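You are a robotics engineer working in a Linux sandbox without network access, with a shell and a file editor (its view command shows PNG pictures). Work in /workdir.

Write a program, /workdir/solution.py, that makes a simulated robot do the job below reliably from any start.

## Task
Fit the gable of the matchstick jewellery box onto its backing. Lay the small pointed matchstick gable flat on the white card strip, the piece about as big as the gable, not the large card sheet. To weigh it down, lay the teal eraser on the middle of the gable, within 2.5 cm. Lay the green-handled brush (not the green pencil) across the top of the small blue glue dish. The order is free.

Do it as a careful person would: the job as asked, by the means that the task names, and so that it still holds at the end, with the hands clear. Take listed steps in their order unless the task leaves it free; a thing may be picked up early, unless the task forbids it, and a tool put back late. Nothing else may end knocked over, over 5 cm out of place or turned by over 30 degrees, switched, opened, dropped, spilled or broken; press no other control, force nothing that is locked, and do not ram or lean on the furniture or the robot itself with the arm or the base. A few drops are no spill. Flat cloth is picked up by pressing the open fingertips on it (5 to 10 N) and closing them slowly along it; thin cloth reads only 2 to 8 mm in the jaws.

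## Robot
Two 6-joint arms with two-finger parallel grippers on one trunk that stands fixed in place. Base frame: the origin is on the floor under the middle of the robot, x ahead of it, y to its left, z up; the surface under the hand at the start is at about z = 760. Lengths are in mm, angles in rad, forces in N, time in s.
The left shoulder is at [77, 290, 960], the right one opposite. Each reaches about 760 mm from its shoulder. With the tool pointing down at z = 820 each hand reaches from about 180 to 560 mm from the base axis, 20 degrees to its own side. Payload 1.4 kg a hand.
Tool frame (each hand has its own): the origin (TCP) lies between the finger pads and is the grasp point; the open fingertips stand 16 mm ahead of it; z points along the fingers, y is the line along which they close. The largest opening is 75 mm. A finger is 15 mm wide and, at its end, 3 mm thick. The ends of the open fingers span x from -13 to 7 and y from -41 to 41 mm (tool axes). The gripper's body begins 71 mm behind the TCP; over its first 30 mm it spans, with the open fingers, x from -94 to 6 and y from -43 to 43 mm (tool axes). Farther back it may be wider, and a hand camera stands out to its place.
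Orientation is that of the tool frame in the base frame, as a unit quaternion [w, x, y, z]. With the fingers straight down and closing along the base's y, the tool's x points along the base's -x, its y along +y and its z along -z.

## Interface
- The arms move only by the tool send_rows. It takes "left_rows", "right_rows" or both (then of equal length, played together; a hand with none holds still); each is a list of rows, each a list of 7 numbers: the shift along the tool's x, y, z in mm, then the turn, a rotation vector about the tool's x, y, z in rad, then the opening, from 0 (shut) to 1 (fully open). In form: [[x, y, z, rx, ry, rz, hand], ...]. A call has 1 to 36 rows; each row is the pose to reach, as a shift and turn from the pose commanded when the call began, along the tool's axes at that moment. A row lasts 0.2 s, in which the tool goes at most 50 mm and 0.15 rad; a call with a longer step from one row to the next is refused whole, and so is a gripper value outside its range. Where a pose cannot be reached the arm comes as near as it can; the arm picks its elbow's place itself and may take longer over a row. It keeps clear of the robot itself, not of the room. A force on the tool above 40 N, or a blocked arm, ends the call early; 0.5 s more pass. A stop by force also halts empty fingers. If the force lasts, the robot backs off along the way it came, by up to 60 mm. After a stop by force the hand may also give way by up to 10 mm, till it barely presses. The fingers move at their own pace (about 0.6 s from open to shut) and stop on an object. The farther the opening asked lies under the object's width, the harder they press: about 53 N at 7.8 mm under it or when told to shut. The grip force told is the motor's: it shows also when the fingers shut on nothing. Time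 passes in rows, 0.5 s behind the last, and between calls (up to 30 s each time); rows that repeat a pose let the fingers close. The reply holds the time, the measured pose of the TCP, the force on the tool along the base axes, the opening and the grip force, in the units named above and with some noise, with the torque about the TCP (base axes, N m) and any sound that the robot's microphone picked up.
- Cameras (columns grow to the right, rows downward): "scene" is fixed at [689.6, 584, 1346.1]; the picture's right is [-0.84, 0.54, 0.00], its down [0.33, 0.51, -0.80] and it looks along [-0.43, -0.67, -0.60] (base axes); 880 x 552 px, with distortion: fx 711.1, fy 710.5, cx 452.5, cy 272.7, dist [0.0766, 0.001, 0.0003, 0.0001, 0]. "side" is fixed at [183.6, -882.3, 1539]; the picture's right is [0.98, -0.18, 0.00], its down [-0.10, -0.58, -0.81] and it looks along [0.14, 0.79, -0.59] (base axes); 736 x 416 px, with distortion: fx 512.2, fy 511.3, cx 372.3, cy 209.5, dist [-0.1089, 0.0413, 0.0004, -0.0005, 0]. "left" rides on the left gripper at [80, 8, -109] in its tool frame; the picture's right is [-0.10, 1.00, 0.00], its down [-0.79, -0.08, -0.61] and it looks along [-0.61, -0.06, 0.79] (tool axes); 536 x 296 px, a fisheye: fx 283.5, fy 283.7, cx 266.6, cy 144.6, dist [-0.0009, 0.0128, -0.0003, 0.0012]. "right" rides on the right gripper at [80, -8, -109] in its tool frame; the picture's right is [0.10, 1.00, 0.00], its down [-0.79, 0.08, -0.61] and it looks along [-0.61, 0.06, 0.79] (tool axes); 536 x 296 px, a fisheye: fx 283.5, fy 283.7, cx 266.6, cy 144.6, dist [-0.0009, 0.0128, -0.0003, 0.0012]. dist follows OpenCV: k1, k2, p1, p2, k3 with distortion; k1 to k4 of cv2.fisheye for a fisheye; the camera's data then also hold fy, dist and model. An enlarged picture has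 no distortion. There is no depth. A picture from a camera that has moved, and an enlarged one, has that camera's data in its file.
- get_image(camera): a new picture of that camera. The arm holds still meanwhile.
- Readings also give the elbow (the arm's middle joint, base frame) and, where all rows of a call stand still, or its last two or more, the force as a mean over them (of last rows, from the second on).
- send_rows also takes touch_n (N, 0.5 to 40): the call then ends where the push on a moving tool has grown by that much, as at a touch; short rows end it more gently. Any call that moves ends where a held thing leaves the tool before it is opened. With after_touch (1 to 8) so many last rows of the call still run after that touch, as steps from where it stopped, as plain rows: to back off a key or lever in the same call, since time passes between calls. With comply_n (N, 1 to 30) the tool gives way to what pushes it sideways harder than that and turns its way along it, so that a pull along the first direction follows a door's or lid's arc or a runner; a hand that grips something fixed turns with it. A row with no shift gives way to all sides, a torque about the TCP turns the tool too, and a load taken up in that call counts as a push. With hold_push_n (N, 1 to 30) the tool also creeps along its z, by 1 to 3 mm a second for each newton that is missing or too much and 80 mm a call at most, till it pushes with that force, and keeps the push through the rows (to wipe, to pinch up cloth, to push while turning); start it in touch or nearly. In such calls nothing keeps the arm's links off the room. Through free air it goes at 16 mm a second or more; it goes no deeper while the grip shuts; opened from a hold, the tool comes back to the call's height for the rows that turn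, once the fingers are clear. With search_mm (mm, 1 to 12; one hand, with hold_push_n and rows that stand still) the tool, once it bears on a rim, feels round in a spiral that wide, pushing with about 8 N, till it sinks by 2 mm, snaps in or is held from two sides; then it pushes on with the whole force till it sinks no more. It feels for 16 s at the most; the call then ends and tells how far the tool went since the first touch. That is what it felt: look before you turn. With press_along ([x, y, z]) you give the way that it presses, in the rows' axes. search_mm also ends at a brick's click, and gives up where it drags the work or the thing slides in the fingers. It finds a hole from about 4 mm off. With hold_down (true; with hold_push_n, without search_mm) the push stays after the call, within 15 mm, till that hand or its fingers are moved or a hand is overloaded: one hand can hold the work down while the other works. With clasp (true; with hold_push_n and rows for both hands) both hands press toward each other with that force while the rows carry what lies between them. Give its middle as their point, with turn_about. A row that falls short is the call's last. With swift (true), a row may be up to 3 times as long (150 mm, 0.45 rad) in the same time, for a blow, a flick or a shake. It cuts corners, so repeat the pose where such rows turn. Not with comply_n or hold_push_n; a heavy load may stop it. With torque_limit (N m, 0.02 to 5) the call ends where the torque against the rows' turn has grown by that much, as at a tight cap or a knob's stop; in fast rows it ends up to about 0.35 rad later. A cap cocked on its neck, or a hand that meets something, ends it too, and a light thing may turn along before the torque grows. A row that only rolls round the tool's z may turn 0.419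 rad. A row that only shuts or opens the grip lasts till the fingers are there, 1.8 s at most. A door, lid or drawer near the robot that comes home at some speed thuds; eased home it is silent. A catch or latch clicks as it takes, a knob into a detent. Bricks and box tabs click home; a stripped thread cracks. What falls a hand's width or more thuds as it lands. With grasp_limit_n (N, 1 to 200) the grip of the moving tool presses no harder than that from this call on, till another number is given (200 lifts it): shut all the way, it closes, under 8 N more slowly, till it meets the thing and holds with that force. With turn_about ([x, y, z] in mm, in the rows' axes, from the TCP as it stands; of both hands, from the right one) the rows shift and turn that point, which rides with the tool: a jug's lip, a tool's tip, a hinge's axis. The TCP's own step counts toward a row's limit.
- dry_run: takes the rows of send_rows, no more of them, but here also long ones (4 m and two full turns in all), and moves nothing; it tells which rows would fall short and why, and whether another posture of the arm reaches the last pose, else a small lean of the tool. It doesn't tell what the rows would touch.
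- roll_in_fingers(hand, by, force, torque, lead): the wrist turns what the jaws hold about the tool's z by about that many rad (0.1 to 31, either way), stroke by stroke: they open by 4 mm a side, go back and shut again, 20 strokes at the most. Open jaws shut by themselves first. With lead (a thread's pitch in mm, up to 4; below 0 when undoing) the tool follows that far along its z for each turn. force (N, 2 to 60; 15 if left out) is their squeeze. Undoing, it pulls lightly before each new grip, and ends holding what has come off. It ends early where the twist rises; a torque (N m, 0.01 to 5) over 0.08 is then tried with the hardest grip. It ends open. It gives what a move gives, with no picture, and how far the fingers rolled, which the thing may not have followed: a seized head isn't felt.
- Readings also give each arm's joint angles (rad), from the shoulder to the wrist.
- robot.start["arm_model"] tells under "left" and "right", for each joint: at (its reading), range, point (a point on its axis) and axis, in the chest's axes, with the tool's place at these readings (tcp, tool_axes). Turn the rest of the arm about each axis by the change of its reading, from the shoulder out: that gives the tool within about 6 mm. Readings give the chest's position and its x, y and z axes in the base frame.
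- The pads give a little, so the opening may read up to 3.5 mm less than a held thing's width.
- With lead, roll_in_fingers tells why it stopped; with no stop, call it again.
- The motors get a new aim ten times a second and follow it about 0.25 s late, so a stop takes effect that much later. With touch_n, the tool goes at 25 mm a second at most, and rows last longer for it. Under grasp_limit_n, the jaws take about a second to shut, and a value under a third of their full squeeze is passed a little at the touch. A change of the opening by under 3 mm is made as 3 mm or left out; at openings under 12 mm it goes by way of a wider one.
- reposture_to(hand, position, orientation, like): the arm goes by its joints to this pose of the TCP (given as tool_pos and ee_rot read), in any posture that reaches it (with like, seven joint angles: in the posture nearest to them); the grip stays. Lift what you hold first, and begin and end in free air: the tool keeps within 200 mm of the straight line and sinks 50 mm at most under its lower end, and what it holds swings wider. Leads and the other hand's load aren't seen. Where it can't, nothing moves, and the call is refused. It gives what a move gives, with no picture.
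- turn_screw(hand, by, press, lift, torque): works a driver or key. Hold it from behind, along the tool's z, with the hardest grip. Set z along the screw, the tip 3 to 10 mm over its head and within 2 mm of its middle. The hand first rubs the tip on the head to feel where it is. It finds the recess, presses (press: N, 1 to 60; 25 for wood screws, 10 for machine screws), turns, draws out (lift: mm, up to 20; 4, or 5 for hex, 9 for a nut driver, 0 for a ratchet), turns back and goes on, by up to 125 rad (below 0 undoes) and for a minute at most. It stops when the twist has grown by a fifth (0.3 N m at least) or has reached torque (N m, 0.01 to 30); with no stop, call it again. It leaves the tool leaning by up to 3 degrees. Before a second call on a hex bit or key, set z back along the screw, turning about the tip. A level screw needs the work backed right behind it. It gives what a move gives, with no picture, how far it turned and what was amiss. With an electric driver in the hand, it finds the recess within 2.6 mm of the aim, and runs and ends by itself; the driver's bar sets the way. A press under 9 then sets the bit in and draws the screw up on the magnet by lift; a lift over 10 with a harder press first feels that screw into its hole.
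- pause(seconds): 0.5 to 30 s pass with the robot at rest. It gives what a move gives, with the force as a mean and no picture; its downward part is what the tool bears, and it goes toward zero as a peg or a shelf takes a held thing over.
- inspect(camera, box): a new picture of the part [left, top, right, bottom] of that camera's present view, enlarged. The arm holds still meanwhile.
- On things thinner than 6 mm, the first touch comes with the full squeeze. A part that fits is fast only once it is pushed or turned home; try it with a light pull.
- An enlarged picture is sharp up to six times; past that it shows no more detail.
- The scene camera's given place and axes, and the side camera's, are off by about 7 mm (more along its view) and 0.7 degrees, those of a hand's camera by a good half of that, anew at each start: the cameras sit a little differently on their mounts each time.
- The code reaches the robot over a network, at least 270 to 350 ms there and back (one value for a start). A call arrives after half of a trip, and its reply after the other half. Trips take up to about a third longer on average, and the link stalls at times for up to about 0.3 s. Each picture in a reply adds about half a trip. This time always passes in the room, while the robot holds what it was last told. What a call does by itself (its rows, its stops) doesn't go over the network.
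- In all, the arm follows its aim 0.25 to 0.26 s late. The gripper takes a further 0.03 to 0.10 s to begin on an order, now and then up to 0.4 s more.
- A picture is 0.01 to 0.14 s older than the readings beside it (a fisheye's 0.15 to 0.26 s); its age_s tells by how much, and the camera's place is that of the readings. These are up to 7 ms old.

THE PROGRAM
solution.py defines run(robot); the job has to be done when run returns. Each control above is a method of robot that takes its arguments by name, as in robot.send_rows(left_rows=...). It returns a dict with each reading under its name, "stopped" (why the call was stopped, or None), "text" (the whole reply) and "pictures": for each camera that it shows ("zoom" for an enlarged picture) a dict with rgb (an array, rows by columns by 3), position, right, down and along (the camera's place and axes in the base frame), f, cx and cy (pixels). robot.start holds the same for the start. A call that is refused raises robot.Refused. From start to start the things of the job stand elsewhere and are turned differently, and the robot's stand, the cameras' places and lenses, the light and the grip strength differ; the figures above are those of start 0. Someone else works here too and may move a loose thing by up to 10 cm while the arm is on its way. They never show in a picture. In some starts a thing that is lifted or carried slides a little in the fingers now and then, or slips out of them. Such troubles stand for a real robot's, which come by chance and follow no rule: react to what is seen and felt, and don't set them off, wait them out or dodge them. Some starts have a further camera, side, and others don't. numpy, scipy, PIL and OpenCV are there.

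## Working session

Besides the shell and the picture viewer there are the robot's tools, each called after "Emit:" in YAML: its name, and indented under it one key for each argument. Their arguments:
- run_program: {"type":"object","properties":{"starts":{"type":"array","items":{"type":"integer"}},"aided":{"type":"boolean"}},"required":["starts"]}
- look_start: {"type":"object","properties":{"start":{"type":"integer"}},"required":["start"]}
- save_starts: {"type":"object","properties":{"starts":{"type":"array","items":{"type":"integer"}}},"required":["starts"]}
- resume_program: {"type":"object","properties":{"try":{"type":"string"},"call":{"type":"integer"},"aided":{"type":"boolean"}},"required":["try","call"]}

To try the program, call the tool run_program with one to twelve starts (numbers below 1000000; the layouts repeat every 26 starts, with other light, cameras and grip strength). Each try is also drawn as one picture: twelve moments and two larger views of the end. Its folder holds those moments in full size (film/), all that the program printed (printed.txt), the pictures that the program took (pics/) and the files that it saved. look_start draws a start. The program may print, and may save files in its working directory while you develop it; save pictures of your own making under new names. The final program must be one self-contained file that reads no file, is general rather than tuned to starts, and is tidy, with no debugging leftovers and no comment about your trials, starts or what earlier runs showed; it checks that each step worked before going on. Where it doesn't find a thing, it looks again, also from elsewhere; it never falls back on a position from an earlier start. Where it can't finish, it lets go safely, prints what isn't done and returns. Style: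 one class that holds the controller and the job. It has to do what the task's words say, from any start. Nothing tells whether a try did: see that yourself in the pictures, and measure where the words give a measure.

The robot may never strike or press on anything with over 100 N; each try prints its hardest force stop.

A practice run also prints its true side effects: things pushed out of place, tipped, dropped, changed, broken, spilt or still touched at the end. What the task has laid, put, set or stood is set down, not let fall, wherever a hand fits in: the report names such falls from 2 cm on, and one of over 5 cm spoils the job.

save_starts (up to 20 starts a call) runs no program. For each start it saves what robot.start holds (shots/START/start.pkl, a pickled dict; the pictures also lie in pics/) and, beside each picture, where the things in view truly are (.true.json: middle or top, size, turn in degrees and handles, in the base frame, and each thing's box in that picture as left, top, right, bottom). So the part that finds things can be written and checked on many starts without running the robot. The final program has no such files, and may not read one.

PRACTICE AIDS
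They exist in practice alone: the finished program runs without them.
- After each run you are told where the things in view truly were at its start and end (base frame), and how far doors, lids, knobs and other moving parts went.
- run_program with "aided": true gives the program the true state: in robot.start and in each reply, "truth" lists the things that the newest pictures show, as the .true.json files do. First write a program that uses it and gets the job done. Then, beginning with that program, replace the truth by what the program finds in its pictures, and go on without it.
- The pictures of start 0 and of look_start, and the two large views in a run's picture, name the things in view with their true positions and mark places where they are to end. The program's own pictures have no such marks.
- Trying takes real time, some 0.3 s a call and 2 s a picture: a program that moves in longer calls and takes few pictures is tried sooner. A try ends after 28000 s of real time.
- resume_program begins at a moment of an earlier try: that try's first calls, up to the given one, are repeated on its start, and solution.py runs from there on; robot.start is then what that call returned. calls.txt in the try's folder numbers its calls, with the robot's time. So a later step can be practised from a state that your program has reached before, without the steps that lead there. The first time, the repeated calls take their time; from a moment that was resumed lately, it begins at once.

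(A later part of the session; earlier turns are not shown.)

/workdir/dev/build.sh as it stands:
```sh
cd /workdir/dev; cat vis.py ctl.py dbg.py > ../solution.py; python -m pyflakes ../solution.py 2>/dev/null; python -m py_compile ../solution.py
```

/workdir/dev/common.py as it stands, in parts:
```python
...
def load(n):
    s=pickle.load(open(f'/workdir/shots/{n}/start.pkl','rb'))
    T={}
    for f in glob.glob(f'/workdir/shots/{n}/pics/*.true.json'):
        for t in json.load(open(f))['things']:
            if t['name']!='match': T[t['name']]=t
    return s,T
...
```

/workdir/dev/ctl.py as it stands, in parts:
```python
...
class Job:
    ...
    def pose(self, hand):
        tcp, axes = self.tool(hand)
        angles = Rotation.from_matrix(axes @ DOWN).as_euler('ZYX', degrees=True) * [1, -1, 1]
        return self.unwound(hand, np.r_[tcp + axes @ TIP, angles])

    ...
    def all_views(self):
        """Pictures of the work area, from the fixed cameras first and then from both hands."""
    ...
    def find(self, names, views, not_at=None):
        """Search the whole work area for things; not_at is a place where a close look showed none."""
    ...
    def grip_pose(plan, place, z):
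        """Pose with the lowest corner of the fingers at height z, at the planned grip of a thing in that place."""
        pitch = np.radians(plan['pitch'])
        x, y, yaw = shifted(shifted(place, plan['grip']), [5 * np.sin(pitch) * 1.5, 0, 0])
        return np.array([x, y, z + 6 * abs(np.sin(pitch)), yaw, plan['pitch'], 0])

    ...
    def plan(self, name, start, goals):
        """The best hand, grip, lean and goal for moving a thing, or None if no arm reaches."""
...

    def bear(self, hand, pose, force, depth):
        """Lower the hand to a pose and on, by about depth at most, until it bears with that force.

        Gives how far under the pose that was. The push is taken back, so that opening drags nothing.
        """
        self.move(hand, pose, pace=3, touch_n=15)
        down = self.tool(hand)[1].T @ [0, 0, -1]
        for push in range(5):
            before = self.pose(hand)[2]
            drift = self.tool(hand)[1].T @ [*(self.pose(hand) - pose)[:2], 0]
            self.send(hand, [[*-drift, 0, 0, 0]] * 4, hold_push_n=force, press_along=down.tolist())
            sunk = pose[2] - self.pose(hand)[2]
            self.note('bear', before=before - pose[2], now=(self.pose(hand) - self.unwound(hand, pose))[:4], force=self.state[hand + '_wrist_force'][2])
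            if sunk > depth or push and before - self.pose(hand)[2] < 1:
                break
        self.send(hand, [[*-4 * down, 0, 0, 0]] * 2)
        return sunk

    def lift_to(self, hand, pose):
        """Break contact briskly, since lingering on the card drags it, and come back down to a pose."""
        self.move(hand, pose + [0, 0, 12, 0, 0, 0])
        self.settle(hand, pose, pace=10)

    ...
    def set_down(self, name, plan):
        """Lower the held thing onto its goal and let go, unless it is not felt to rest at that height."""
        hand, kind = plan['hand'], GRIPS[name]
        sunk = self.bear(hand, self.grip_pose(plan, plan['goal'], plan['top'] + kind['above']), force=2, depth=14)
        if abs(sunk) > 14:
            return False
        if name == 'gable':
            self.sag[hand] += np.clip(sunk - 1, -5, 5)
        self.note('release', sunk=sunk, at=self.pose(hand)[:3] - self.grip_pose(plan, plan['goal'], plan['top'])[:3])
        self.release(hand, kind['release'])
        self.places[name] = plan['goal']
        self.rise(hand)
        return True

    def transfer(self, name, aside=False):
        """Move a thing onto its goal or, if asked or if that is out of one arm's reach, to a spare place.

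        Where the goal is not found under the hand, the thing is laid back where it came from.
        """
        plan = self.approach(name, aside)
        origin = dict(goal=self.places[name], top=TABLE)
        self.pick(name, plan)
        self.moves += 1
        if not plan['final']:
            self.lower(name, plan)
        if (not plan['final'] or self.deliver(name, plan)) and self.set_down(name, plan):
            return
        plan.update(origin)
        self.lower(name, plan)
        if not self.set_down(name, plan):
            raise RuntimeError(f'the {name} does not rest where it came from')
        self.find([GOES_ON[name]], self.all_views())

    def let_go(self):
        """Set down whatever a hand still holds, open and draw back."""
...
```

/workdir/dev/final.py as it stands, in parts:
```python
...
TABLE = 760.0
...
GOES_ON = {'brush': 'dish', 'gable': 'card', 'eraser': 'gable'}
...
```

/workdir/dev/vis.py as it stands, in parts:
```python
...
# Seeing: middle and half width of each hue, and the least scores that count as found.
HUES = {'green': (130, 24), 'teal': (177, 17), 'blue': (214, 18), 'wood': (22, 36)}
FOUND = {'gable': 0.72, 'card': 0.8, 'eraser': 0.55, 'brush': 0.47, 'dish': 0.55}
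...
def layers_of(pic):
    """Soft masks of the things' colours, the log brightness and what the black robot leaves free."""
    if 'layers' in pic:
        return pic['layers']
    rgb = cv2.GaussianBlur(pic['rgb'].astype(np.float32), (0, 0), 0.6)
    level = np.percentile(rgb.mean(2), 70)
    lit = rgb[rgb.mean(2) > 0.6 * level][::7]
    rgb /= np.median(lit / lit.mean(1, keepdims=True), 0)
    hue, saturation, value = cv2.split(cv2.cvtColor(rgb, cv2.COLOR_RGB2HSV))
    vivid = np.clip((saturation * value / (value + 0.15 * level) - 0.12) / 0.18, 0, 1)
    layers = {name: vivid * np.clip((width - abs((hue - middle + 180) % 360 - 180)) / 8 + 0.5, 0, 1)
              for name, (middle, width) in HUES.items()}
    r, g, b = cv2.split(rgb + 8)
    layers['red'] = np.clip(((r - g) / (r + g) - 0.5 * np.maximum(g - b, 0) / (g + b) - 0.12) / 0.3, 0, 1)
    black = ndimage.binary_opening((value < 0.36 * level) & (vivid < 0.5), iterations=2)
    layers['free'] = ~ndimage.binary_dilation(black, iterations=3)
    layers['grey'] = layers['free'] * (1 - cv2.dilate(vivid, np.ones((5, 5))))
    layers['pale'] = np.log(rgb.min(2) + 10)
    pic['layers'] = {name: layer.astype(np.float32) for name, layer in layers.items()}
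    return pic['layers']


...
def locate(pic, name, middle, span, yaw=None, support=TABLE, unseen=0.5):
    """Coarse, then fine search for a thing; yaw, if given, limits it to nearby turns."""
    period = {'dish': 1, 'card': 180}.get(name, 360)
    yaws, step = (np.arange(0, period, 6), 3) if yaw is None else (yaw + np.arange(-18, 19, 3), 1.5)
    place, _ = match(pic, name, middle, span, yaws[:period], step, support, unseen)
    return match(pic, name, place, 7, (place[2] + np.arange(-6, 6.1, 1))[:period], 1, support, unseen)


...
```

Emit:
resume_program:
  try: "036_start125"
  call: 142

```text
start 125: the program ran to its end; ended at 224 s after 4 calls; force stops 0; side effects: none; picture: runs/040_start125/film.png
truly, at the start (base frame, mm): matchstick gable middle [268.0, -24.0, 762.0], turned 167.0 degrees; card strip middle [350.0, 100.0, 760.0], its own corners [[314.0, 114.0, 760.0], [318.0, 78.0, 760.0], [386.0, 86.0, 760.0], [382.0, 122.0, 760.0]], 100% lying open; eraser middle [409.0, 141.0, 766.0], turned -90.0 degrees; glue brush middle [364.0, -251.0, 764.0], turned 89.0 degrees; glue dish middle [506.0, -135.0, 773.0], turned 102.0 degrees; long matchstick panel middle [538.0, 62.0, 763.0], turned -90.0 degrees; varnish brush middle [552.0, -344.0, 766.0], turned -4.0 degrees; match middle [480.0, 290.0, 761.0], turned -71.0 degrees; match middle [466.0, 301.0, 761.0], turned -66.0 degrees; match middle [506.0, 274.0, 761.0], turned -43.0 degrees; match middle [476.0, 306.0, 764.0], turned 33.0 degrees; paint brush middle [546.0, -393.0, 765.0], turned 7.0 degrees; match middle [537.0, 274.0, 761.0], turned -114.0 degrees; match middle [486.0, 319.0, 761.0], turned 113.0 degrees; match middle [524.0, 290.0, 761.0], turned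 106.0 degrees; match middle [486.0, 323.0, 764.0], turned 7.0 degrees
truly, at the end (base frame, mm): matchstick gable middle [345.0, 102.0, 762.0], turned -95.0 degrees; card strip middle [350.0, 100.0, 760.0], its own corners [[314.0, 114.0, 760.0], [318.0, 77.0, 760.0], [386.0, 85.0, 760.0], [382.0, 122.0, 760.0]], 100% lying open; eraser middle [343.0, 105.0, 769.0], turned 9.0 degrees; glue brush middle [506.0, -137.0, 790.0], turned 108.0 degrees; glue dish middle [506.0, -135.0, 773.0], turned 102.0 degrees; long matchstick panel middle [538.0, 62.0, 763.0], turned -90.0 degrees; match middle [480.0, 290.0, 761.0], turned -71.0 degrees; match middle [466.0, 301.0, 761.0], turned -66.0 degrees; match middle [506.0, 274.0, 761.0], turned -43.0 degrees; match middle [476.0, 306.0, 764.0], turned 33.0 degrees; match middle [486.0, 319.0, 761.0], turned 113.0 degrees; match middle [537.0, 274.0, 761.0], turned -114.0 degrees; match middle [524.0, 290.0, 761.0], turned 106.0 degrees; match middle [486.0, 323.0, 764.0], turned 7.0 degrees; match middle [471.0, 336.0, 761.0], turned -92.0 degrees; match middle [528.0, 297.0, 764.0], turned 84.0 degrees
down 218.7 [344.6 105.6 788.5] 21.4 1.3
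push 220.1 [344.4 106.1 785.5] 21.4 1.8
open 222.2 [343.1 106.7 785.3] 51.5 0.3
rise 223.7 [340.7 107.7 838.7] 51.5 -1.1
```

```bash
cd /workdir/dev; cp final_035.py ../solution.py; python - <<'P'
import glob,re,numpy as np
rows=[]
for f in sorted(glob.glob('/workdir/runs/0[23]*/notes.txt')):
    seq=[];last=''
    for l in open(f):
        m=re.search(r'plan (\w+) ',l)
        if m: last=m.group(1)
        m=re.search(r'bear before=(\S+) now=\[(.*?)\]',l)
        if m: seq.append((float(m.group(1)),float(m.group(2).split()[2]))); continue
        if 'release' in l and len(seq)>1: rows.append((last[0],round(seq[0][0]-seq[0][1],1),round(seq[0][1]-seq[-1][1],1)))
        if 'STOP' not in l: seq=[]
print(len(rows)); print([r for r in rows if r[2]>1.2 or r[1]>8])
P
python - <<'P'
import pickle,numpy as np,cv2,sys
sys.path.insert(0,'/workdir/dev')
from vis import *
P=pickle.load(open('/workdir/runs/036_start123/pics.pkl','rb'))
for i,(x,y) in ((9,(278,92)),(18,(262,100)),(30,(262,100))):
    rgb=cv2.GaussianBlur(P[i]['rgb'].astype(np.float32),(0,0),.6); level=np.percentile(rgb.mean(2),70)
    lit=rgb[rgb.mean(2)>0.6*level][::7]; wb=np.median(lit/lit.mean(1,keepdims=True),0)
    w=rgb[y-8:y+8,x-8:x+8]; h=cv2.cvtColor(w/wb,cv2.COLOR_RGB2HSV).reshape(-1,3)
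    print(i,level,wb.round(2),w.reshape(-1,3).mean(0).round(),np.percentile(h[:,0],[10,50,90]).round(),np.percentile(h[:,1],[10,50,90]).round(2))
P
cat tvis.py | head -40; cat common.py | head -40
```

```text
77
[('e', 8.0, 1.7), ('b', 7.6, 9.1), ('b', 3.8, 2.3), ('b', 8.4, 0.2), ('b', 10.3, 0.6), ('e', 6.4, 2.8), ('e', 10.6, 1.6), ('b', 8.4, 9.9), ('g', 10.8, 0.2), ('e', 8.7, 0.2), ('b', 9.4, 0.2), ('g', 9.8, 0.2), ('g', 7.4, 2.7), ('g', 2.9, 5.6)]
9 216.36722 [1.01 0.99 1.  ] [253. 251. 203.] [59. 65. 70.] [0.12 0.21 0.26]
18 216.8899 [1.04 0.99 0.97] [253. 243. 182.] [53. 61. 69.] [0.21 0.24 0.3 ]
30 222.3292 [1.03 0.99 0.97] [253. 247. 186.] [58. 65. 70.] [0.2  0.23 0.27]
import os; os.environ['OMP_NUM_THREADS']='1'; os.environ['OPENBLAS_NUM_THREADS']='1'
from common import load,sheet,ortho
from vis import *
import sys,time,pickle
from multiprocessing import Pool
cv2.setNumThreads(1)
np.set_printoptions(suppress=True,precision=2,linewidth=200)
N={'gable':'matchstick gable','card':'card strip','eraser':'eraser','brush':'glue brush','dish':'glue dish'}
def one(a):
    n,c=a; s,T=load(n); p=s['pictures'][c]; out=[]
    for k,nm in N.items():
        t0=time.time(); q,sc=locate(p,k,[440,0],[270,400]); t=T[nm]
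        ty=t.get('yaw',7)+(12 if k=='gable' else 0); per=180 if k=='card' else 360
        out.append((n,c,k,*(q[:2]-t['centre'][:2]),0 if k=='dish' else (q[2]-ty+per/2)%per-per/2,sc,time.time()-t0))
    return out
if __name__=='__main__':
    R=sum(Pool(2).map(one,[(n,c) for n in range(40) for c in('scene','side')]),[])
    pickle.dump(R,open('R.pkl','wb'))
    for c in('scene','side'):
        for k in N:
            r=[x for x in R if x[1]==c and x[2]==k]; v=np.array([x[3:] for x in r]); ok=(np.hypot(v[:,0],v[:,1])<35)&(abs(v[:,2])<15)
            print(c,k,ok.sum(),'mean',v[ok].mean(0),'sd',v[ok].std(0)[:3],'low',np.sort(v[ok,3])[:4],'bad',[(x[0],round(x[6],2),int(np.hypot(x[3],x[4])),int(x[5])) for x,o in zip(r,ok) if not o])
import pickle,json,glob,os,numpy as np,cv2
def load(n):
    s=pickle.load(open(f'/workdir/shots/{n}/start.pkl','rb'))
    T={}
    for f in glob.glob(f'/workdir/shots/{n}/pics/*.true.json'):
        for t in json.load(open(f))['things']:
            if t['name']!='match': T[t['name']]=t
    return s,T
def project(p,P):
    d=np.asarray(P,float)-p['position']
    x=d@p['right'];y=d@p['down'];z=d@p['along']
    fy=p.get('fy',p['f']); k=p.get('dist'); m=p.get('model')
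    if m=='fisheye':
        r=np.hypot(x,y);th=np.arctan2(r,z);t2=th*th
        s=th*(1+t2*(k[0]+t2*(k[1]+t2*(k[2]+t2*k[3]))))/np.maximum(r,1e-9)
        a,b=x*s,y*s
    else:
        a,b=x/z,y/z
        if k is not None:
            r2=a*a+b*b;g=1+r2*(k[0]+r2*(k[1]+r2*k[4]))
            a,b=a*g+2*k[2]*a*b+k[3]*(r2+2*a*a),b*g+k[2]*(r2+2*b*b)+2*k[3]*a*b
    return np.stack([p['cx']+p['f']*a,p['cy']+fy*b],-1)
def ortho(p,x0,x1,y0,y1,res=1,z=760):
    xs=np.arange(x1,x0,-res);ys=np.arange(y1,y0,-res)
    X,Y=np.meshgrid(xs,ys,indexing='ij')
    uv=project(p,np.stack([X,Y,np.full(X.shape,z)],-1)).astype(np.float32)
    return cv2.remap(p['rgb'],uv[...,0],uv[...,1],cv2.INTER_LINEAR)
def sheet(ims,cols,w,path='/workdir/dev/a.png',labels=None):
    out=[]
    for i,im in enumerate(ims):
        if im.ndim==2: im=np.dstack([im]*3)
        im=cv2.resize(im,(w,int(round(im.shape[0]*w/im.shape[1]))),interpolation=cv2.INTER_AREA if im.shape[1]>w else cv2.INTER_CUBIC).copy()
        if labels is not None: cv2.putText(im,str(labels[i]),(4,16),0,0.5,(255,0,255),1)
        out.append(im)
    rows=[]
    for i in range(0,len(out),cols):
        r=out[i:i+cols];h=max(a.shape[0] for a in r)
        row=np.zeros((h,w*cols,3),np.uint8)
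        for j,a in enumerate(r): row[:a.shape[0],j*w:j*w+w]=a
        rows.append(row)
```

Emit:
save_starts:
  starts: [300,301,302,303,304,305,306,307,308,309,310,311,312,313,314,315,316,317,318,319]

```text
shots/300: start.pkl, pics/000_scene.true.json, pics/000_right.true.json, pics/000_left.true.json, pics/000_side.true.json
shots/301: start.pkl, pics/000_scene.true.json, pics/000_right.true.json, pics/000_left.true.json, pics/000_side.true.json
shots/302: start.pkl, pics/000_scene.true.json, pics/000_right.true.json, pics/000_left.true.json, pics/000_side.true.json
shots/303: start.pkl, pics/000_scene.true.json, pics/000_right.true.json, pics/000_left.true.json, pics/000_side.true.json
shots/304: start.pkl, pics/000_scene.true.json, pics/000_right.true.json, pics/000_left.true.json, pics/000_side.true.json
shots/305: start.pkl, pics/000_scene.true.json, pics/000_right.true.json, pics/000_left.true.json, pics/000_side.true.json
shots/306: start.pkl, pics/000_scene.true.json, pics/000_right.true.json, pics/000_left.true.json, pics/000_side.true.json
shots/307: start.pkl, pics/000_scene.true.json, pics/000_right.true.json, pics/000_left.true.json, pics/000_side.true.json
shots/308: start.pkl, pics/000_scene.true.json, pics/000_right.true.json, pics/000_left.true.json, pics/000_side.true.json
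shots/309: start.pkl, pics/000_scene.true.json, pics/000_right.true.json, pics/000_left.true.json, pics/000_side.true.json
shots/310: start.pkl, pics/000_scene.true.json, pics/000_right.true.json, pics/000_left.true.json, pics/000_side.true.json
shots/311: start.pkl, pics/000_scene.true.json, pics/000_right.true.json, pics/000_left.true.json, pics/000_side.true.json
shots/312: start.pkl, pics/000_scene.true.json, pics/000_right.true.json, pics/000_left.true.json, pics/000_side.true.json
shots/313: start.pkl, pics/000_scene.true.json, pics/000_right.true.json, pics/000_left.true.json, pics/000_side.true.json
shots/314: start.pkl, pics/000_scene.true.json, pics/000_right.true.json, pics/000_left.true.json, pics/000_side.true.json
shots/315: start.pkl, pics/000_scene.true.json, pics/000_right.true.json, pics/000_left.true.json, pics/000_side.true.json
shots/316: start.pkl, pics/000_scene.true.json, pics/000_right.true.json, pics/000_left.true.json, pics/000_side.true.json
shots/317: start.pkl, pics/000_scene.true.json, pics/000_right.true.json, pics/000_left.true.json, pics/000_side.true.json
shots/318: start.pkl, pics/000_scene.true.json, pics/000_right.true.json, pics/000_left.true.json, pics/000_side.true.json
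shots/319: start.pkl, pics/000_scene.true.json, pics/000_right.true.json, pics/000_left.true.json, pics/000_side.true.json
```

Emit:
save_starts:
  starts: [320,321,322,323,324,325,326,327,328,329,330,331,332,333,334,335,336,337,123,116]

```text
shots/320: start.pkl, pics/000_scene.true.json, pics/000_right.true.json, pics/000_left.true.json, pics/000_side.true.json
shots/321: start.pkl, pics/000_scene.true.json, pics/000_right.true.json, pics/000_left.true.json, pics/000_side.true.json
shots/322: start.pkl, pics/000_scene.true.json, pics/000_right.true.json, pics/000_left.true.json, pics/000_side.true.json
shots/323: start.pkl, pics/000_scene.true.json, pics/000_right.true.json, pics/000_left.true.json, pics/000_side.true.json
shots/324: start.pkl, pics/000_scene.true.json, pics/000_right.true.json, pics/000_left.true.json, pics/000_side.true.json
shots/325: start.pkl, pics/000_scene.true.json, pics/000_right.true.json, pics/000_left.true.json, pics/000_side.true.json
shots/326: start.pkl, pics/000_scene.true.json, pics/000_right.true.json, pics/000_left.true.json, pics/000_side.true.json
shots/327: start.pkl, pics/000_scene.true.json, pics/000_right.true.json, pics/000_left.true.json, pics/000_side.true.json
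shots/328: start.pkl, pics/000_scene.true.json, pics/000_right.true.json, pics/000_left.true.json, pics/000_side.true.json
shots/329: start.pkl, pics/000_scene.true.json, pics/000_right.true.json, pics/000_left.true.json, pics/000_side.true.json
shots/330: start.pkl, pics/000_scene.true.json, pics/000_right.true.json, pics/000_left.true.json, pics/000_side.true.json
shots/331: start.pkl, pics/000_scene.true.json, pics/000_right.true.json, pics/000_left.true.json, pics/000_side.true.json
shots/332: start.pkl, pics/000_scene.true.json, pics/000_right.true.json, pics/000_left.true.json, pics/000_side.true.json
shots/333: start.pkl, pics/000_scene.true.json, pics/000_right.true.json, pics/000_left.true.json, pics/000_side.true.json
shots/334: start.pkl, pics/000_scene.true.json, pics/000_right.true.json, pics/000_left.true.json, pics/000_side.true.json
shots/335: start.pkl, pics/000_scene.true.json, pics/000_right.true.json, pics/000_left.true.json, pics/000_side.true.json
shots/336: start.pkl, pics/000_scene.true.json, pics/000_right.true.json, pics/000_left.true.json, pics/000_side.true.json
shots/337: start.pkl, pics/000_scene.true.json, pics/000_right.true.json, pics/000_left.true.json, pics/000_side.true.json
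shots/123: start.pkl, pics/000_scene.true.json, pics/000_right.true.json, pics/000_left.true.json, pics/000_side.true.json
shots/116: start.pkl, pics/000_scene.true.json, pics/000_right.true.json, pics/000_left.true.json, pics/000_side.true.json
```

```bash
cd /workdir/dev; md5sum ../solution.py final_035.py; cp vis.py vis_old.py; python - <<'P'
v=open('vis.py').read()
v=v.replace("'wood': (22, 36)}","'wood': (32, 46)}")
old="""    lit = rgb[rgb.mean(2) > 0.6 * level][::7]
"""
new="""    burnt = np.clip((rgb.max(2) - 235) / 15, 0, 1)  # in sunlight colours come out paler than they are
    lit = rgb[rgb.mean(2) > 0.6 * level][::7]
"""
assert old in v; v=v.replace(old,new)
old="    vivid = np.clip((saturation * value / (value + 0.15 * level) - 0.12) / 0.18, 0, 1)\n"
new="    vivid = np.clip(((1 + 0.7 * burnt) * saturation * value / (value + 0.15 * level) - 0.12) / 0.18, 0, 1)\n"
assert old in v; v=v.replace(old,new)
open('vis.py','w').write(v)
P
cat > tcmp.py <<'P'
import os; os.environ['OMP_NUM_THREADS']='1'; os.environ['OPENBLAS_NUM_THREADS']='1'
from common import load
import vis, vis_old, numpy as np, cv2, pickle, json, sys
from multiprocessing import Pool
cv2.setNumThreads(1)
N={'gable':'matchstick gable','card':'card strip','eraser':'eraser','brush':'glue brush','dish':'glue dish'}
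def one(a):
    n,c=a; s,T=load(n); out=[]
    if c not in s['pictures']: return out
    seen={t['name']:t for t in json.load(open(f'/workdir/shots/{n}/pics/000_{c}.true.json'))['things']}
    for tag,V in (('old',vis_old),('new',vis)):
        p=dict(s['pictures'][c])
        for k,nm in N.items():
            t=T.get(nm)
            if t is None: continue
            if c in ('left','right'):
                if nm not in seen: continue
                q,sc=V.locate(p,k,t['centre'][:2],130)
            else: q,sc=V.locate(p,k,[440,0],[270,400])
            ty=t.get('yaw',7)+(12 if k=='gable' else 0); per=180 if k=='card' else 360
            out.append((tag,n,c,k,np.hypot(*(q[:2]-t['centre'][:2])),0 if k=='dish' else (q[2]-ty+per/2)%per-per/2,sc))
    return out
if __name__=='__main__':
    S=[*range(300,338),116,123]
    R=sum(Pool(os.cpu_count()).map(one,[(n,c) for n in S for c in('scene','side','left','right')],1),[])
    pickle.dump(R,open('R2.pkl','wb'))
    for cs in(('scene','side'),('left','right')):
        for k in N:
            for tag in ('old','new'):
                r=[x for x in R if x[0]==tag and x[2] in cs and x[3]==k]; ok=[x for x in r if x[4]<50 and abs(x[5])<18]; th=vis.FOUND[k]
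                print(cs[0],k,tag,len(r),'found',sum(x[6]>th for x in ok),'med %.2f'%np.median([x[6] for x in ok]),'low',[(x[1],round(float(x[6]),2)) for x in sorted(ok,key=lambda x:x[6])[:3]],'false',[(x[1],x[2],round(float(x[6]),2)) for x in r if x not in ok and x[6]>th-0.05])
P
nproc; time timeout 570 python tcmp.py
```

```text
c913214544261f814b0771e46314df83  ../solution.py
c913214544261f814b0771e46314df83  final_035.py
2
scene gable old 80 found 72 med 0.80 low [(305, 0.67), (123, 0.68), (304, 0.68)] false []
scene gable new 80 found 72 med 0.81 low [(305, 0.67), (304, 0.68), (303, 0.69)] false []
scene card old 80 found 77 med 0.91 low [(305, 0.57), (303, 0.67), (304, 0.79)] false []
scene card new 80 found 77 med 0.91 low [(305, 0.57), (303, 0.67), (304, 0.79)] false []
scene eraser old 80 found 79 med 0.82 low [(324, 0.48), (318, 0.65), (302, 0.67)] false []
scene eraser new 80 found 79 med 0.82 low [(324, 0.48), (318, 0.65), (302, 0.67)] false []
scene brush old 80 found 74 med 0.64 low [(305, 0.26), (325, 0.33), (312, 0.38)] false []
scene brush new 80 found 74 med 0.64 low [(305, 0.26), (325, 0.33), (312, 0.38)] false []
scene dish old 80 found 77 med 0.79 low [(123, 0.48), (322, 0.64), (318, 0.67)] false []
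scene dish new 80 found 77 med 0.79 low [(123, 0.48), (322, 0.64), (318, 0.67)] false []
left gable old 80 found 59 med 0.82 low [(303, 0.0), (323, 0.0), (320, 0.11)] false [(310, 'right', 0.68)]
left gable new 80 found 61 med 0.83 low [(303, 0.0), (323, 0.0), (320, 0.11)] false [(310, 'right', 0.68)]
left card old 80 found 69 med 0.89 low [(330, 0.59), (123, 0.65), (330, 0.65)] false []
left card new 80 found 69 med 0.89 low [(330, 0.59), (123, 0.65), (330, 0.65)] false []
left eraser old 80 found 64 med 0.76 low [(311, 0.27), (310, 0.37), (307, 0.39)] false [(305, 'right', 0.72), (315, 'right', 0.74), (320, 'left', 0.54), (330, 'right', 0.65), (331, 'right', 0.76), (123, 'right', 0.72)]
left eraser new 80 found 64 med 0.76 low [(311, 0.27), (310, 0.37), (307, 0.38)] false [(305, 'right', 0.72), (315, 'right', 0.74), (320, 'left', 0.54), (330, 'right', 0.65), (331, 'right', 0.76), (123, 'right', 0.72)]
left brush old 80 found 78 med 0.66 low [(315, 0.5), (308, 0.51), (321, 0.52)] false [(311, 'right', 0.53)]
left brush new 80 found 78 med 0.66 low [(315, 0.5), (308, 0.51), (321, 0.52)] false [(311, 'right', 0.53)]
left dish old 80 found 49 med 0.70 low [(307, 0.0), (309, 0.0), (315, 0.0)] false [(304, 'left', 0.62), (312, 'left', 0.66), (328, 'left', 0.71), (330, 'left', 0.63), (331, 'left', 0.65)]
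left dish new 80 found 49 med 0.70 low [(307, 0.0), (309, 0.0), (315, 0.0)] false [(304, 'left', 0.62), (312, 'left', 0.66), (328, 'left', 0.71), (330, 'left', 0.63), (331, 'left', 0.65)]
real	3m2.717s
user	5m51.682s
sys	0m3.623s
```

```bash
cd /workdir/dev; python - <<'P'
import pickle,numpy as np,vis,vis_old
P=pickle.load(open('/workdir/runs/036_start123/pics.pkl','rb'))
for i in (9,10,18,25,27,30):
    print(i,[round(float(V.locate(dict(P[i]),'gable',[290,75],130)[1]),2) for V in (vis_old,vis)],end='; ')
print()
for i in (20,21,22,23,26,28):
    print(i,[round(float(V.locate(dict(P[i]),'gable',[580,70],100)[1]),2) for V in (vis_old,vis)],end='; ')
P
echo; grep level ../runs/036_start123/notes.txt | cut -c1-80
python - <<'P'
s=open('/workdir/dev/ctl.py').read()
old=s[s.index("    def bear(self"):s.index("    def lift_to(")]
print(old)
P
awk '$2>=128 && $2<=215' ../runs/035_start116/calls.txt | awk '{printf "%s:%s ", int($2), substr($4,1,3)}'; ls ../runs/035_start116/pics | sed -n '20,60p' | grep png | tr '\n' ' '
```

```text
9 [0.57, 0.83]; 10 [0.56, 0.83]; 18 [0.67, 0.87]; 25 [0.53, 0.74]; 27 [0.59, 0.79]; 30 [0.57, 0.86]; 
20 [0.61, 0.61]; 21 [0.63, 0.63]; 22 [0.63, 0.63]; 23 [0.62, 0.62]; 26 [0.6, 0.63]; 28 [0.6, 0.64]; 
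217 p55 level left misfit=0.09 seen=0.98 lean=[2.3 1.7] z=3.7
224 p57 level left misfit=0.09 seen=0.98 lean=[0.4 0.4] z=0.77
    def bear(self, hand, pose, force, depth):
        """Lower the hand to a pose and on, by about depth at most, until it bears with that force.

        Gives how far under the pose that was. The push is taken back, so that opening drags nothing.
        """
        self.move(hand, pose, pace=3, touch_n=15)
        down = self.tool(hand)[1].T @ [0, 0, -1]
        for push in range(5):
            before = self.pose(hand)[2]
            drift = self.tool(hand)[1].T @ [*(self.pose(hand) - pose)[:2], 0]
            self.send(hand, [[*-drift, 0, 0, 0]] * 4, hold_push_n=force, press_along=down.tolist())
            sunk = pose[2] - self.pose(hand)[2]
            self.note('bear', before=before - pose[2], now=(self.pose(hand) - self.unwound(hand, pose))[:4], force=self.state[hand + '_wrist_force'][2])
            if sunk > depth or push and before - self.pose(hand)[2] < 1:
                break
        self.send(hand, [[*-4 * down, 0, 0, 0]] * 2)
        return sunk


128:sen 129:sen 130:sen 131:sen 132:sen 133:sen 134:sen 135:sen 136:sen 137:sen 141:sen 141:get 142:dry 145:sen 146:sen 146:get 147:ins 148:dry 150:sen 152:sen 152:get 152:ins 154:sen 156:sen 157:sen 158:sen 158:get 161:sen 162:sen 164:sen 165:sen 168:sen 170:sen 172:sen 174:sen 175:sen 176:get 178:sen 180:sen 181:sen 182:sen 183:sen 185:sen 187:sen 189:sen 190:sen 192:sen 194:sen 195:sen 198:sen 199:get 199:dry 203:sen 204:sen 204:get 205:ins 206:dry 208:sen 210:sen 211:sen 211:get 212:ins 214:sen 014_zoom.png 016_zoom.png 018_zoom.png 019_scene.png 025_right.png 026_zoom.png 028_right.png 034_right.png 043_right.png 050_scene.png 057_right.png 062_right.png 071_right.png 080_right.png 093_right.png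 095_right.png 102_right.png 131_right.png 135_right.png 136_zoom.png 141_right.png 
```

```bash
cd /workdir/dev; cp ctl.py ctl_v6.py; python - <<'P'
s=open('ctl.py').read()
def rep(a,b):
    global s
    assert s.count(a)==1,a
    s=s.replace(a,b)
rep('''    def bear(self, hand, pose, force, depth):
        """Lower the hand to a pose and on, by about depth at most, until it bears with that force.

        Gives how far under the pose that was. The push is taken back, so that opening drags nothing.
''','''    def bear(self, hand, pose, force, depth, brief=False):
        """Lower the hand to a pose and on, by about depth at most, until it bears with that force.

        Gives how far under the pose that was. With brief it ends as soon as the hand is slowed.
        The push is taken back, so that opening drags nothing.
''')
rep('''            sunk = pose[2] - self.pose(hand)[2]
''','''            sunk, step = pose[2] - self.pose(hand)[2], before - self.pose(hand)[2]
''')
rep('''            if sunk > depth or push and before - self.pose(hand)[2] < 1:
''','''            if sunk > depth or push and step < 1 or brief and step < 6:
''')
rep('''        sunk = self.bear(hand, self.grip_pose(plan, plan['goal'], plan['top'] + kind['above']), force=2, depth=14)
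''','''        pose = self.grip_pose(plan, plan['goal'], plan['top'] + kind['above'])
        brief = name == 'eraser'  # a lasting push on the gable would squeeze the card out from under it
        sunk = self.bear(hand, pose, force=1 if brief else 2, depth=14, brief=brief)
''')
rep('''        Where the goal is not found under the hand, the thing is laid back where it came from.
''','''        Where the goal is not found under the hand, or not in reach, the thing is laid back where it came from.
''')
rep('''        origin = dict(goal=self.places[name], top=TABLE)
''','''        origin, expected = dict(goal=self.places[name], top=TABLE), self.places[GOES_ON[name]]
''')
rep('''        self.find([GOES_ON[name]], self.all_views())

    def let_go''','''        if self.places[GOES_ON[name]] is expected:  # not seen on the way
            self.find([GOES_ON[name]], self.all_views())

    def let_go''')
open('ctl.py','w').write(s)
P
sh build.sh; cat > summ.sh <<'P'
cd /workdir/runs; for d in $1_*; do echo "$d: $(grep -E 'check|PRINT [a-z]|SOUND|SHORT|eraser.*final=0' $d/notes.txt | sed -E 's/^[0-9]+ p[0-9]+ //; s/ +/ /g; s/offset=//; s/check //' | cut -c1-48 | tr '\n' ';')"; done
P
```

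```text
(no output)
```

Emit:
run_program:
  starts: [118,125,123,305,303,324]

```text
start 118: the program ran to its end; ended at 296 s after 203 calls; force stops 0; side effects: none; picture: runs/043_start118/film.png
truly, at the start (base frame, mm): matchstick gable middle [276.0, 12.0, 762.0], turned -14.0 degrees; card strip middle [400.0, 150.0, 760.0], its own corners [[364.0, 164.0, 760.0], [369.0, 127.0, 760.0], [436.0, 135.0, 760.0], [432.0, 172.0, 760.0]], 100% lying open; eraser middle [348.0, 170.0, 766.0], turned -90.0 degrees; glue brush middle [405.0, -119.0, 764.0], turned -84.0 degrees; glue dish middle [538.0, -135.0, 774.0], turned 95.0 degrees; long matchstick panel middle [588.0, 112.0, 763.0], turned -90.0 degrees; varnish brush middle [602.0, -294.0, 766.0], turned -4.0 degrees; paint brush middle [596.0, -343.0, 765.0], turned 7.0 degrees; match middle [516.0, 351.0, 761.0], turned -66.0 degrees; match middle [530.0, 340.0, 761.0], turned -71.0 degrees; match middle [526.0, 356.0, 764.0], turned 33.0 degrees; match middle [556.0, 324.0, 761.0], turned -43.0 degrees; match middle [536.0, 368.0, 761.0], turned 113.0 degrees; match middle [536.0, 373.0, 764.0], turned 7.0 degrees; match middle [521.0, 386.0, 761.0], turned -92.0 degrees; match middle [574.0, 340.0, 761.0], turned 106.0 degrees
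truly, at the end (base frame, mm): matchstick gable middle [405.0, 151.0, 762.0], turned 84.0 degrees; card strip middle [400.0, 150.0, 760.0], its own corners [[364.0, 165.0, 760.0], [368.0, 128.0, 760.0], [436.0, 135.0, 760.0], [432.0, 172.0, 760.0]], 100% lying open; eraser middle [401.0, 149.0, 769.0], turned 8.0 degrees; glue brush middle [538.0, -132.0, 791.0], turned -92.0 degrees; glue dish middle [537.0, -135.0, 774.0], turned 94.0 degrees; match middle [516.0, 351.0, 761.0], turned -66.0 degrees; match middle [526.0, 356.0, 764.0], turned 33.0 degrees; match middle [521.0, 386.0, 761.0], turned -92.0 degrees; match middle [530.0, 340.0, 761.0], turned -71.0 degrees; match middle [516.0, 426.0, 761.0], turned -88.0 degrees; match middle [536.0, 368.0, 761.0], turned 113.0 degrees; match middle [536.0, 373.0, 764.0], turned 7.0 degrees; match middle [533.0, 401.0, 761.0], turned -79.0 degrees; match middle [536.0, 415.0, 764.0], turned 65.0 degrees; match middle [535.0, 424.0, 764.0], turned 64.0 degrees; match middle [552.0, 387.0, 761.0], turned 91.0 degrees
truly, parts that move: tweezer leg turns from 0 (shut) to 4 (open) degrees: -0 at the start, -0 to -0 on the way, -0 at the end

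start 125: the program ran to its end; ended at 243 s after 158 calls; force stops 0; side effects: none; picture: runs/043_start125/film.png
truly, at the start (base frame, mm): matchstick gable middle [268.0, -24.0, 762.0], turned 167.0 degrees; card strip middle [350.0, 100.0, 760.0], its own corners [[314.0, 114.0, 760.0], [318.0, 78.0, 760.0], [386.0, 86.0, 760.0], [382.0, 122.0, 760.0]], 100% lying open; eraser middle [409.0, 141.0, 766.0], turned -90.0 degrees; glue brush middle [364.0, -251.0, 764.0], turned 89.0 degrees; glue dish middle [506.0, -135.0, 773.0], turned 102.0 degrees; long matchstick panel middle [538.0, 62.0, 763.0], turned -90.0 degrees; varnish brush middle [552.0, -344.0, 766.0], turned -4.0 degrees; match middle [480.0, 290.0, 761.0], turned -71.0 degrees; match middle [466.0, 301.0, 761.0], turned -66.0 degrees; match middle [506.0, 274.0, 761.0], turned -43.0 degrees; match middle [476.0, 306.0, 764.0], turned 33.0 degrees; paint brush middle [546.0, -393.0, 765.0], turned 7.0 degrees; match middle [537.0, 274.0, 761.0], turned -114.0 degrees; match middle [486.0, 319.0, 761.0], turned 113.0 degrees; match middle [524.0, 290.0, 761.0], turned 106.0 degrees; match middle [486.0, 323.0, 764.0], turned 7.0 degrees
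truly, at the end (base frame, mm): matchstick gable middle [346.0, 101.0, 762.0], turned -95.0 degrees; card strip middle [350.0, 99.0, 760.0], its own corners [[314.0, 114.0, 760.0], [319.0, 77.0, 760.0], [386.0, 85.0, 760.0], [382.0, 122.0, 760.0]], 100% lying open; eraser middle [346.0, 104.0, 769.0], turned 9.0 degrees; glue brush middle [509.0, -137.0, 790.0], turned 108.0 degrees; glue dish middle [506.0, -135.0, 773.0], turned 102.0 degrees; match middle [466.0, 301.0, 761.0], turned -66.0 degrees; match middle [466.0, 376.0, 761.0], turned -88.0 degrees; match middle [471.0, 336.0, 761.0], turned -92.0 degrees; match middle [476.0, 306.0, 764.0], turned 33.0 degrees; match middle [483.0, 351.0, 761.0], turned -79.0 degrees; match middle [486.0, 323.0, 764.0], turned 7.0 degrees; match middle [486.0, 365.0, 764.0], turned 65.0 degrees; match middle [486.0, 319.0, 761.0], turned 113.0 degrees; match middle [480.0, 290.0, 761.0], turned -71.0 degrees; match middle [485.0, 374.0, 764.0], turned 65.0 degrees; match middle [494.0, 377.0, 761.0], turned 94.0 degrees

start 123: the program ran to its end; ended at 259 s after 173 calls; force stops 0; side effects: none; picture: runs/043_start123/film.png
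truly, at the start (base frame, mm): matchstick gable middle [289.0, 63.0, 762.0], turned -114.0 degrees; card strip middle [400.0, 100.0, 760.0], its own corners [[364.0, 114.0, 760.0], [368.0, 78.0, 760.0], [436.0, 86.0, 760.0], [432.0, 122.0, 760.0]], 100% lying open; eraser middle [433.0, 233.0, 766.0], turned -90.0 degrees; glue brush middle [315.0, -67.0, 764.0], turned 15.0 degrees; glue dish middle [496.0, -132.0, 773.0], turned -46.0 degrees; match middle [516.0, 301.0, 761.0], turned -66.0 degrees; match middle [530.0, 290.0, 761.0], turned -71.0 degrees; match middle [526.0, 306.0, 764.0], turned 33.0 degrees; match middle [556.0, 274.0, 761.0], turned -43.0 degrees; long matchstick panel middle [588.0, 62.0, 763.0], turned -90.0 degrees; match middle [536.0, 319.0, 761.0], turned 113.0 degrees; match middle [536.0, 323.0, 764.0], turned 7.0 degrees; match middle [521.0, 336.0, 761.0], turned -92.0 degrees; match middle [574.0, 290.0, 761.0], turned 106.0 degrees; match middle [587.0, 274.0, 761.0], turned -114.0 degrees; match middle [578.0, 297.0, 764.0], turned 84.0 degrees
truly, at the end (base frame, mm): matchstick gable middle [397.0, 101.0, 762.0], turned -96.0 degrees; card strip middle [402.0, 96.0, 760.0], its own corners [[366.0, 111.0, 760.0], [371.0, 74.0, 760.0], [438.0, 81.0, 760.0], [434.0, 118.0, 760.0]], 100% lying open; eraser middle [399.0, 103.0, 769.0], turned -171.0 degrees; glue brush middle [495.0, -131.0, 790.0], turned -42.0 degrees; glue dish middle [496.0, -132.0, 773.0], turned -46.0 degrees; match middle [516.0, 376.0, 761.0], turned -88.0 degrees; match middle [516.0, 301.0, 761.0], turned -66.0 degrees; match middle [521.0, 336.0, 761.0], turned -92.0 degrees; match middle [526.0, 306.0, 764.0], turned 33.0 degrees; match middle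 [533.0, 351.0, 761.0], turned -79.0 degrees; match middle [536.0, 323.0, 764.0], turned 7.0 degrees; match middle [530.0, 290.0, 761.0], turned -71.0 degrees; match middle [536.0, 365.0, 764.0], turned 65.0 degrees; match middle [535.0, 374.0, 764.0], turned 65.0 degrees; match middle [536.0, 319.0, 761.0], turned 113.0 degrees; match middle [544.0, 377.0, 761.0], turned 94.0 degrees
gable: the gable is no longer under the hand

start 305: the program ran to its end; ended at 455 s after 302 calls; force stops 0; side effects: none; picture: runs/043_start305/film.png
truly, at the start (base frame, mm): matchstick gable middle [289.0, 63.0, 762.0], turned -114.0 degrees; card strip middle [400.0, 100.0, 760.0], its own corners [[364.0, 114.0, 760.0], [368.0, 77.0, 760.0], [436.0, 85.0, 760.0], [432.0, 122.0, 760.0]], 100% lying open; eraser middle [433.0, 233.0, 766.0], turned -90.0 degrees; glue brush middle [315.0, -67.0, 764.0], turned 15.0 degrees; glue dish middle [496.0, -132.0, 773.0], turned -46.0 degrees; match middle [516.0, 301.0, 761.0], turned -66.0 degrees; match middle [530.0, 290.0, 761.0], turned -71.0 degrees; match middle [526.0, 306.0, 764.0], turned 33.0 degrees; match middle [556.0, 274.0, 761.0], turned -43.0 degrees; match middle [536.0, 318.0, 761.0], turned 113.0 degrees; match middle [521.0, 336.0, 761.0], turned -92.0 degrees; match middle [536.0, 323.0, 764.0], turned 7.0 degrees; match middle [574.0, 290.0, 761.0], turned 106.0 degrees; match middle [587.0, 274.0, 761.0], turned -114.0 degrees; match middle [533.0, 351.0, 761.0], turned -79.0 degrees; match middle [578.0, 297.0, 764.0], turned 84.0 degrees
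truly, at the end (base frame, mm): matchstick gable middle [395.0, 92.0, 762.0], turned -97.0 degrees; card strip middle [398.0, 92.0, 760.0], its own corners [[363.0, 108.0, 760.0], [365.0, 71.0, 760.0], [433.0, 76.0, 760.0], [431.0, 113.0, 760.0]], 100% lying open; eraser middle [396.0, 94.0, 769.0], turned -172.0 degrees; glue brush middle [497.0, -133.0, 790.0], turned 93.0 degrees; glue dish middle [496.0, -132.0, 773.0], turned -46.0 degrees; match middle [516.0, 376.0, 761.0], turned -88.0 degrees; match middle [516.0, 301.0, 761.0], turned -66.0 degrees; match middle [521.0, 336.0, 761.0], turned -92.0 degrees; match middle [526.0, 306.0, 764.0], turned 33.0 degrees; match middle [533.0, 351.0, 761.0], turned -79.0 degrees; match middle [536.0, 323.0, 764.0], turned 7.0 degrees; match middle [536.0, 365.0, 764.0], turned 65.0 degrees; match middle [530.0, 290.0, 761.0], turned -71.0 degrees; match middle [535.0, 374.0, 764.0], turned 64.0 degrees; match middle [536.0, 318.0, 761.0], turned 113.0 degrees; match middle [544.0, 377.0, 761.0], turned 94.0 degrees
truly, parts that move: tweezer leg turns from 0 (shut) to 4 (open) degrees: -0 at the start, -0 to -0 on the way, -0 at the end
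brush: the brush is no longer under the hand

start 303: the program ran to its end; ended at 269 s after 178 calls; force stops 0; side effects: none; picture: runs/043_start303/film.png
truly, at the start (base frame, mm): matchstick gable middle [240.0, 68.0, 762.0], turned -30.0 degrees; card strip middle [350.0, 50.0, 760.0], its own corners [[314.0, 64.0, 760.0], [318.0, 27.0, 760.0], [386.0, 35.0, 760.0], [382.0, 72.0, 760.0]], 100% lying open; eraser middle [333.0, 166.0, 766.0], turned -90.0 degrees; glue brush middle [370.0, -246.0, 764.0], turned -7.0 degrees; glue dish middle [545.0, -237.0, 773.0], turned 9.0 degrees; match middle [466.0, 251.0, 761.0], turned -66.0 degrees; match middle [480.0, 240.0, 761.0], turned -71.0 degrees; match middle [476.0, 256.0, 764.0], turned 33.0 degrees; match middle [506.0, 224.0, 761.0], turned -43.0 degrees; long matchstick panel middle [538.0, 12.0, 763.0], turned -90.0 degrees; match middle [486.0, 268.0, 761.0], turned 113.0 degrees; match middle [486.0, 273.0, 764.0], turned 7.0 degrees; match middle [471.0, 286.0, 761.0], turned -92.0 degrees; match middle [524.0, 240.0, 761.0], turned 106.0 degrees; match middle [537.0, 224.0, 761.0], turned -114.0 degrees; match middle [528.0, 247.0, 764.0], turned 84.0 degrees
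truly, at the end (base frame, mm): matchstick gable middle [350.0, 50.0, 762.0], turned -97.0 degrees; card strip middle [350.0, 51.0, 760.0], its own corners [[314.0, 65.0, 760.0], [319.0, 28.0, 760.0], [386.0, 37.0, 760.0], [381.0, 74.0, 760.0]], 100% lying open; eraser middle [347.0, 52.0, 769.0], turned 6.0 degrees; glue brush middle [547.0, -238.0, 790.0], turned -101.0 degrees; glue dish middle [545.0, -237.0, 773.0], turned 9.0 degrees; match middle [466.0, 326.0, 761.0], turned -88.0 degrees; match middle [471.0, 286.0, 761.0], turned -92.0 degrees; match middle [485.0, 324.0, 764.0], turned 64.0 degrees; match middle [486.0, 315.0, 764.0], turned 65.0 degrees; match middle [483.0, 301.0, 761.0], turned -79.0 degrees; match middle [466.0, 251.0, 761.0], turned -66.0 degrees; match middle [476.0, 256.0, 764.0], turned 33.0 degrees; match middle [494.0, 327.0, 761.0], turned 94.0 degrees; match middle [486.0, 273.0, 764.0], turned 7.0 degrees; match middle [486.0, 268.0, 761.0], turned 113.0 degrees; matchbox middle [495.0, 395.0, 767.0], turned 8.0 degrees
gable: the gable is no longer under the hand

start 324: the program ran to its end; ended at 303 s after 206 calls; force stops 0; side effects: none; picture: runs/043_start324/film.png
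truly, at the start (base frame, mm): matchstick gable middle [447.0, -52.0, 762.0], turned 70.0 degrees; card strip middle [400.0, 50.0, 760.0], its own corners [[364.0, 64.0, 760.0], [368.0, 27.0, 760.0], [436.0, 35.0, 760.0], [432.0, 72.0, 760.0]], 100% lying open; eraser middle [361.0, 116.0, 766.0], turned -90.0 degrees; glue brush middle [332.0, -205.0, 764.0], turned 129.0 degrees; glue dish middle [595.0, -216.0, 773.0], turned 170.0 degrees; varnish brush middle [602.0, -394.0, 766.0], turned -4.0 degrees; long matchstick panel middle [588.0, 12.0, 763.0], turned -90.0 degrees; match middle [516.0, 251.0, 761.0], turned -66.0 degrees; match middle [530.0, 240.0, 761.0], turned -71.0 degrees; paint brush middle [596.0, -443.0, 765.0], turned 7.0 degrees; match middle [526.0, 256.0, 764.0], turned 33.0 degrees; match middle [556.0, 224.0, 761.0], turned -43.0 degrees; match middle [521.0, 286.0, 761.0], turned -92.0 degrees; match middle [536.0, 268.0, 761.0], turned 113.0 degrees; match middle [536.0, 273.0, 764.0], turned 7.0 degrees; match middle [533.0, 301.0, 761.0], turned -79.0 degrees
truly, at the end (base frame, mm): matchstick gable middle [402.0, 51.0, 762.0], turned 86.0 degrees; card strip middle [397.0, 45.0, 760.0], its own corners [[361.0, 59.0, 760.0], [365.0, 22.0, 760.0], [433.0, 30.0, 760.0], [428.0, 67.0, 760.0]], 100% lying open; eraser middle [405.0, 46.0, 769.0], turned 6.0 degrees; glue brush middle [600.0, -219.0, 790.0], turned 147.0 degrees; glue dish middle [595.0, -216.0, 773.0], turned 170.0 degrees; match middle [516.0, 326.0, 761.0], turned -88.0 degrees; match middle [521.0, 286.0, 761.0], turned -92.0 degrees; match middle [535.0, 324.0, 764.0], turned 64.0 degrees; match middle [516.0, 251.0, 761.0], turned -66.0 degrees; match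 middle [536.0, 315.0, 764.0], turned 65.0 degrees; match middle [533.0, 301.0, 761.0], turned -79.0 degrees; match middle [526.0, 256.0, 764.0], turned 33.0 degrees; match middle [544.0, 327.0, 761.0], turned 94.0 degrees; match middle [536.0, 273.0, 764.0], turned 7.0 degrees; matchbox middle [545.0, 395.0, 767.0], turned 8.0 degrees; match middle [536.0, 268.0, 761.0], turned 113.0 degrees
truly, parts that move: blue matchbox tray slides from 0 (shut) to 40 (open) mm: 0 at the start, 0 to 0 on the way, 0 at the end; green matchbox tray slides from 0 (shut) to 40 (open) mm: 0 at the start, 0 to 0 on the way, 0 at the end; tweezer leg turns from 0 (shut) to 4 (open) degrees: -0 at the start, -0 to -0 on the way, -0 at the end
gable: the gable is not in the fingers
```

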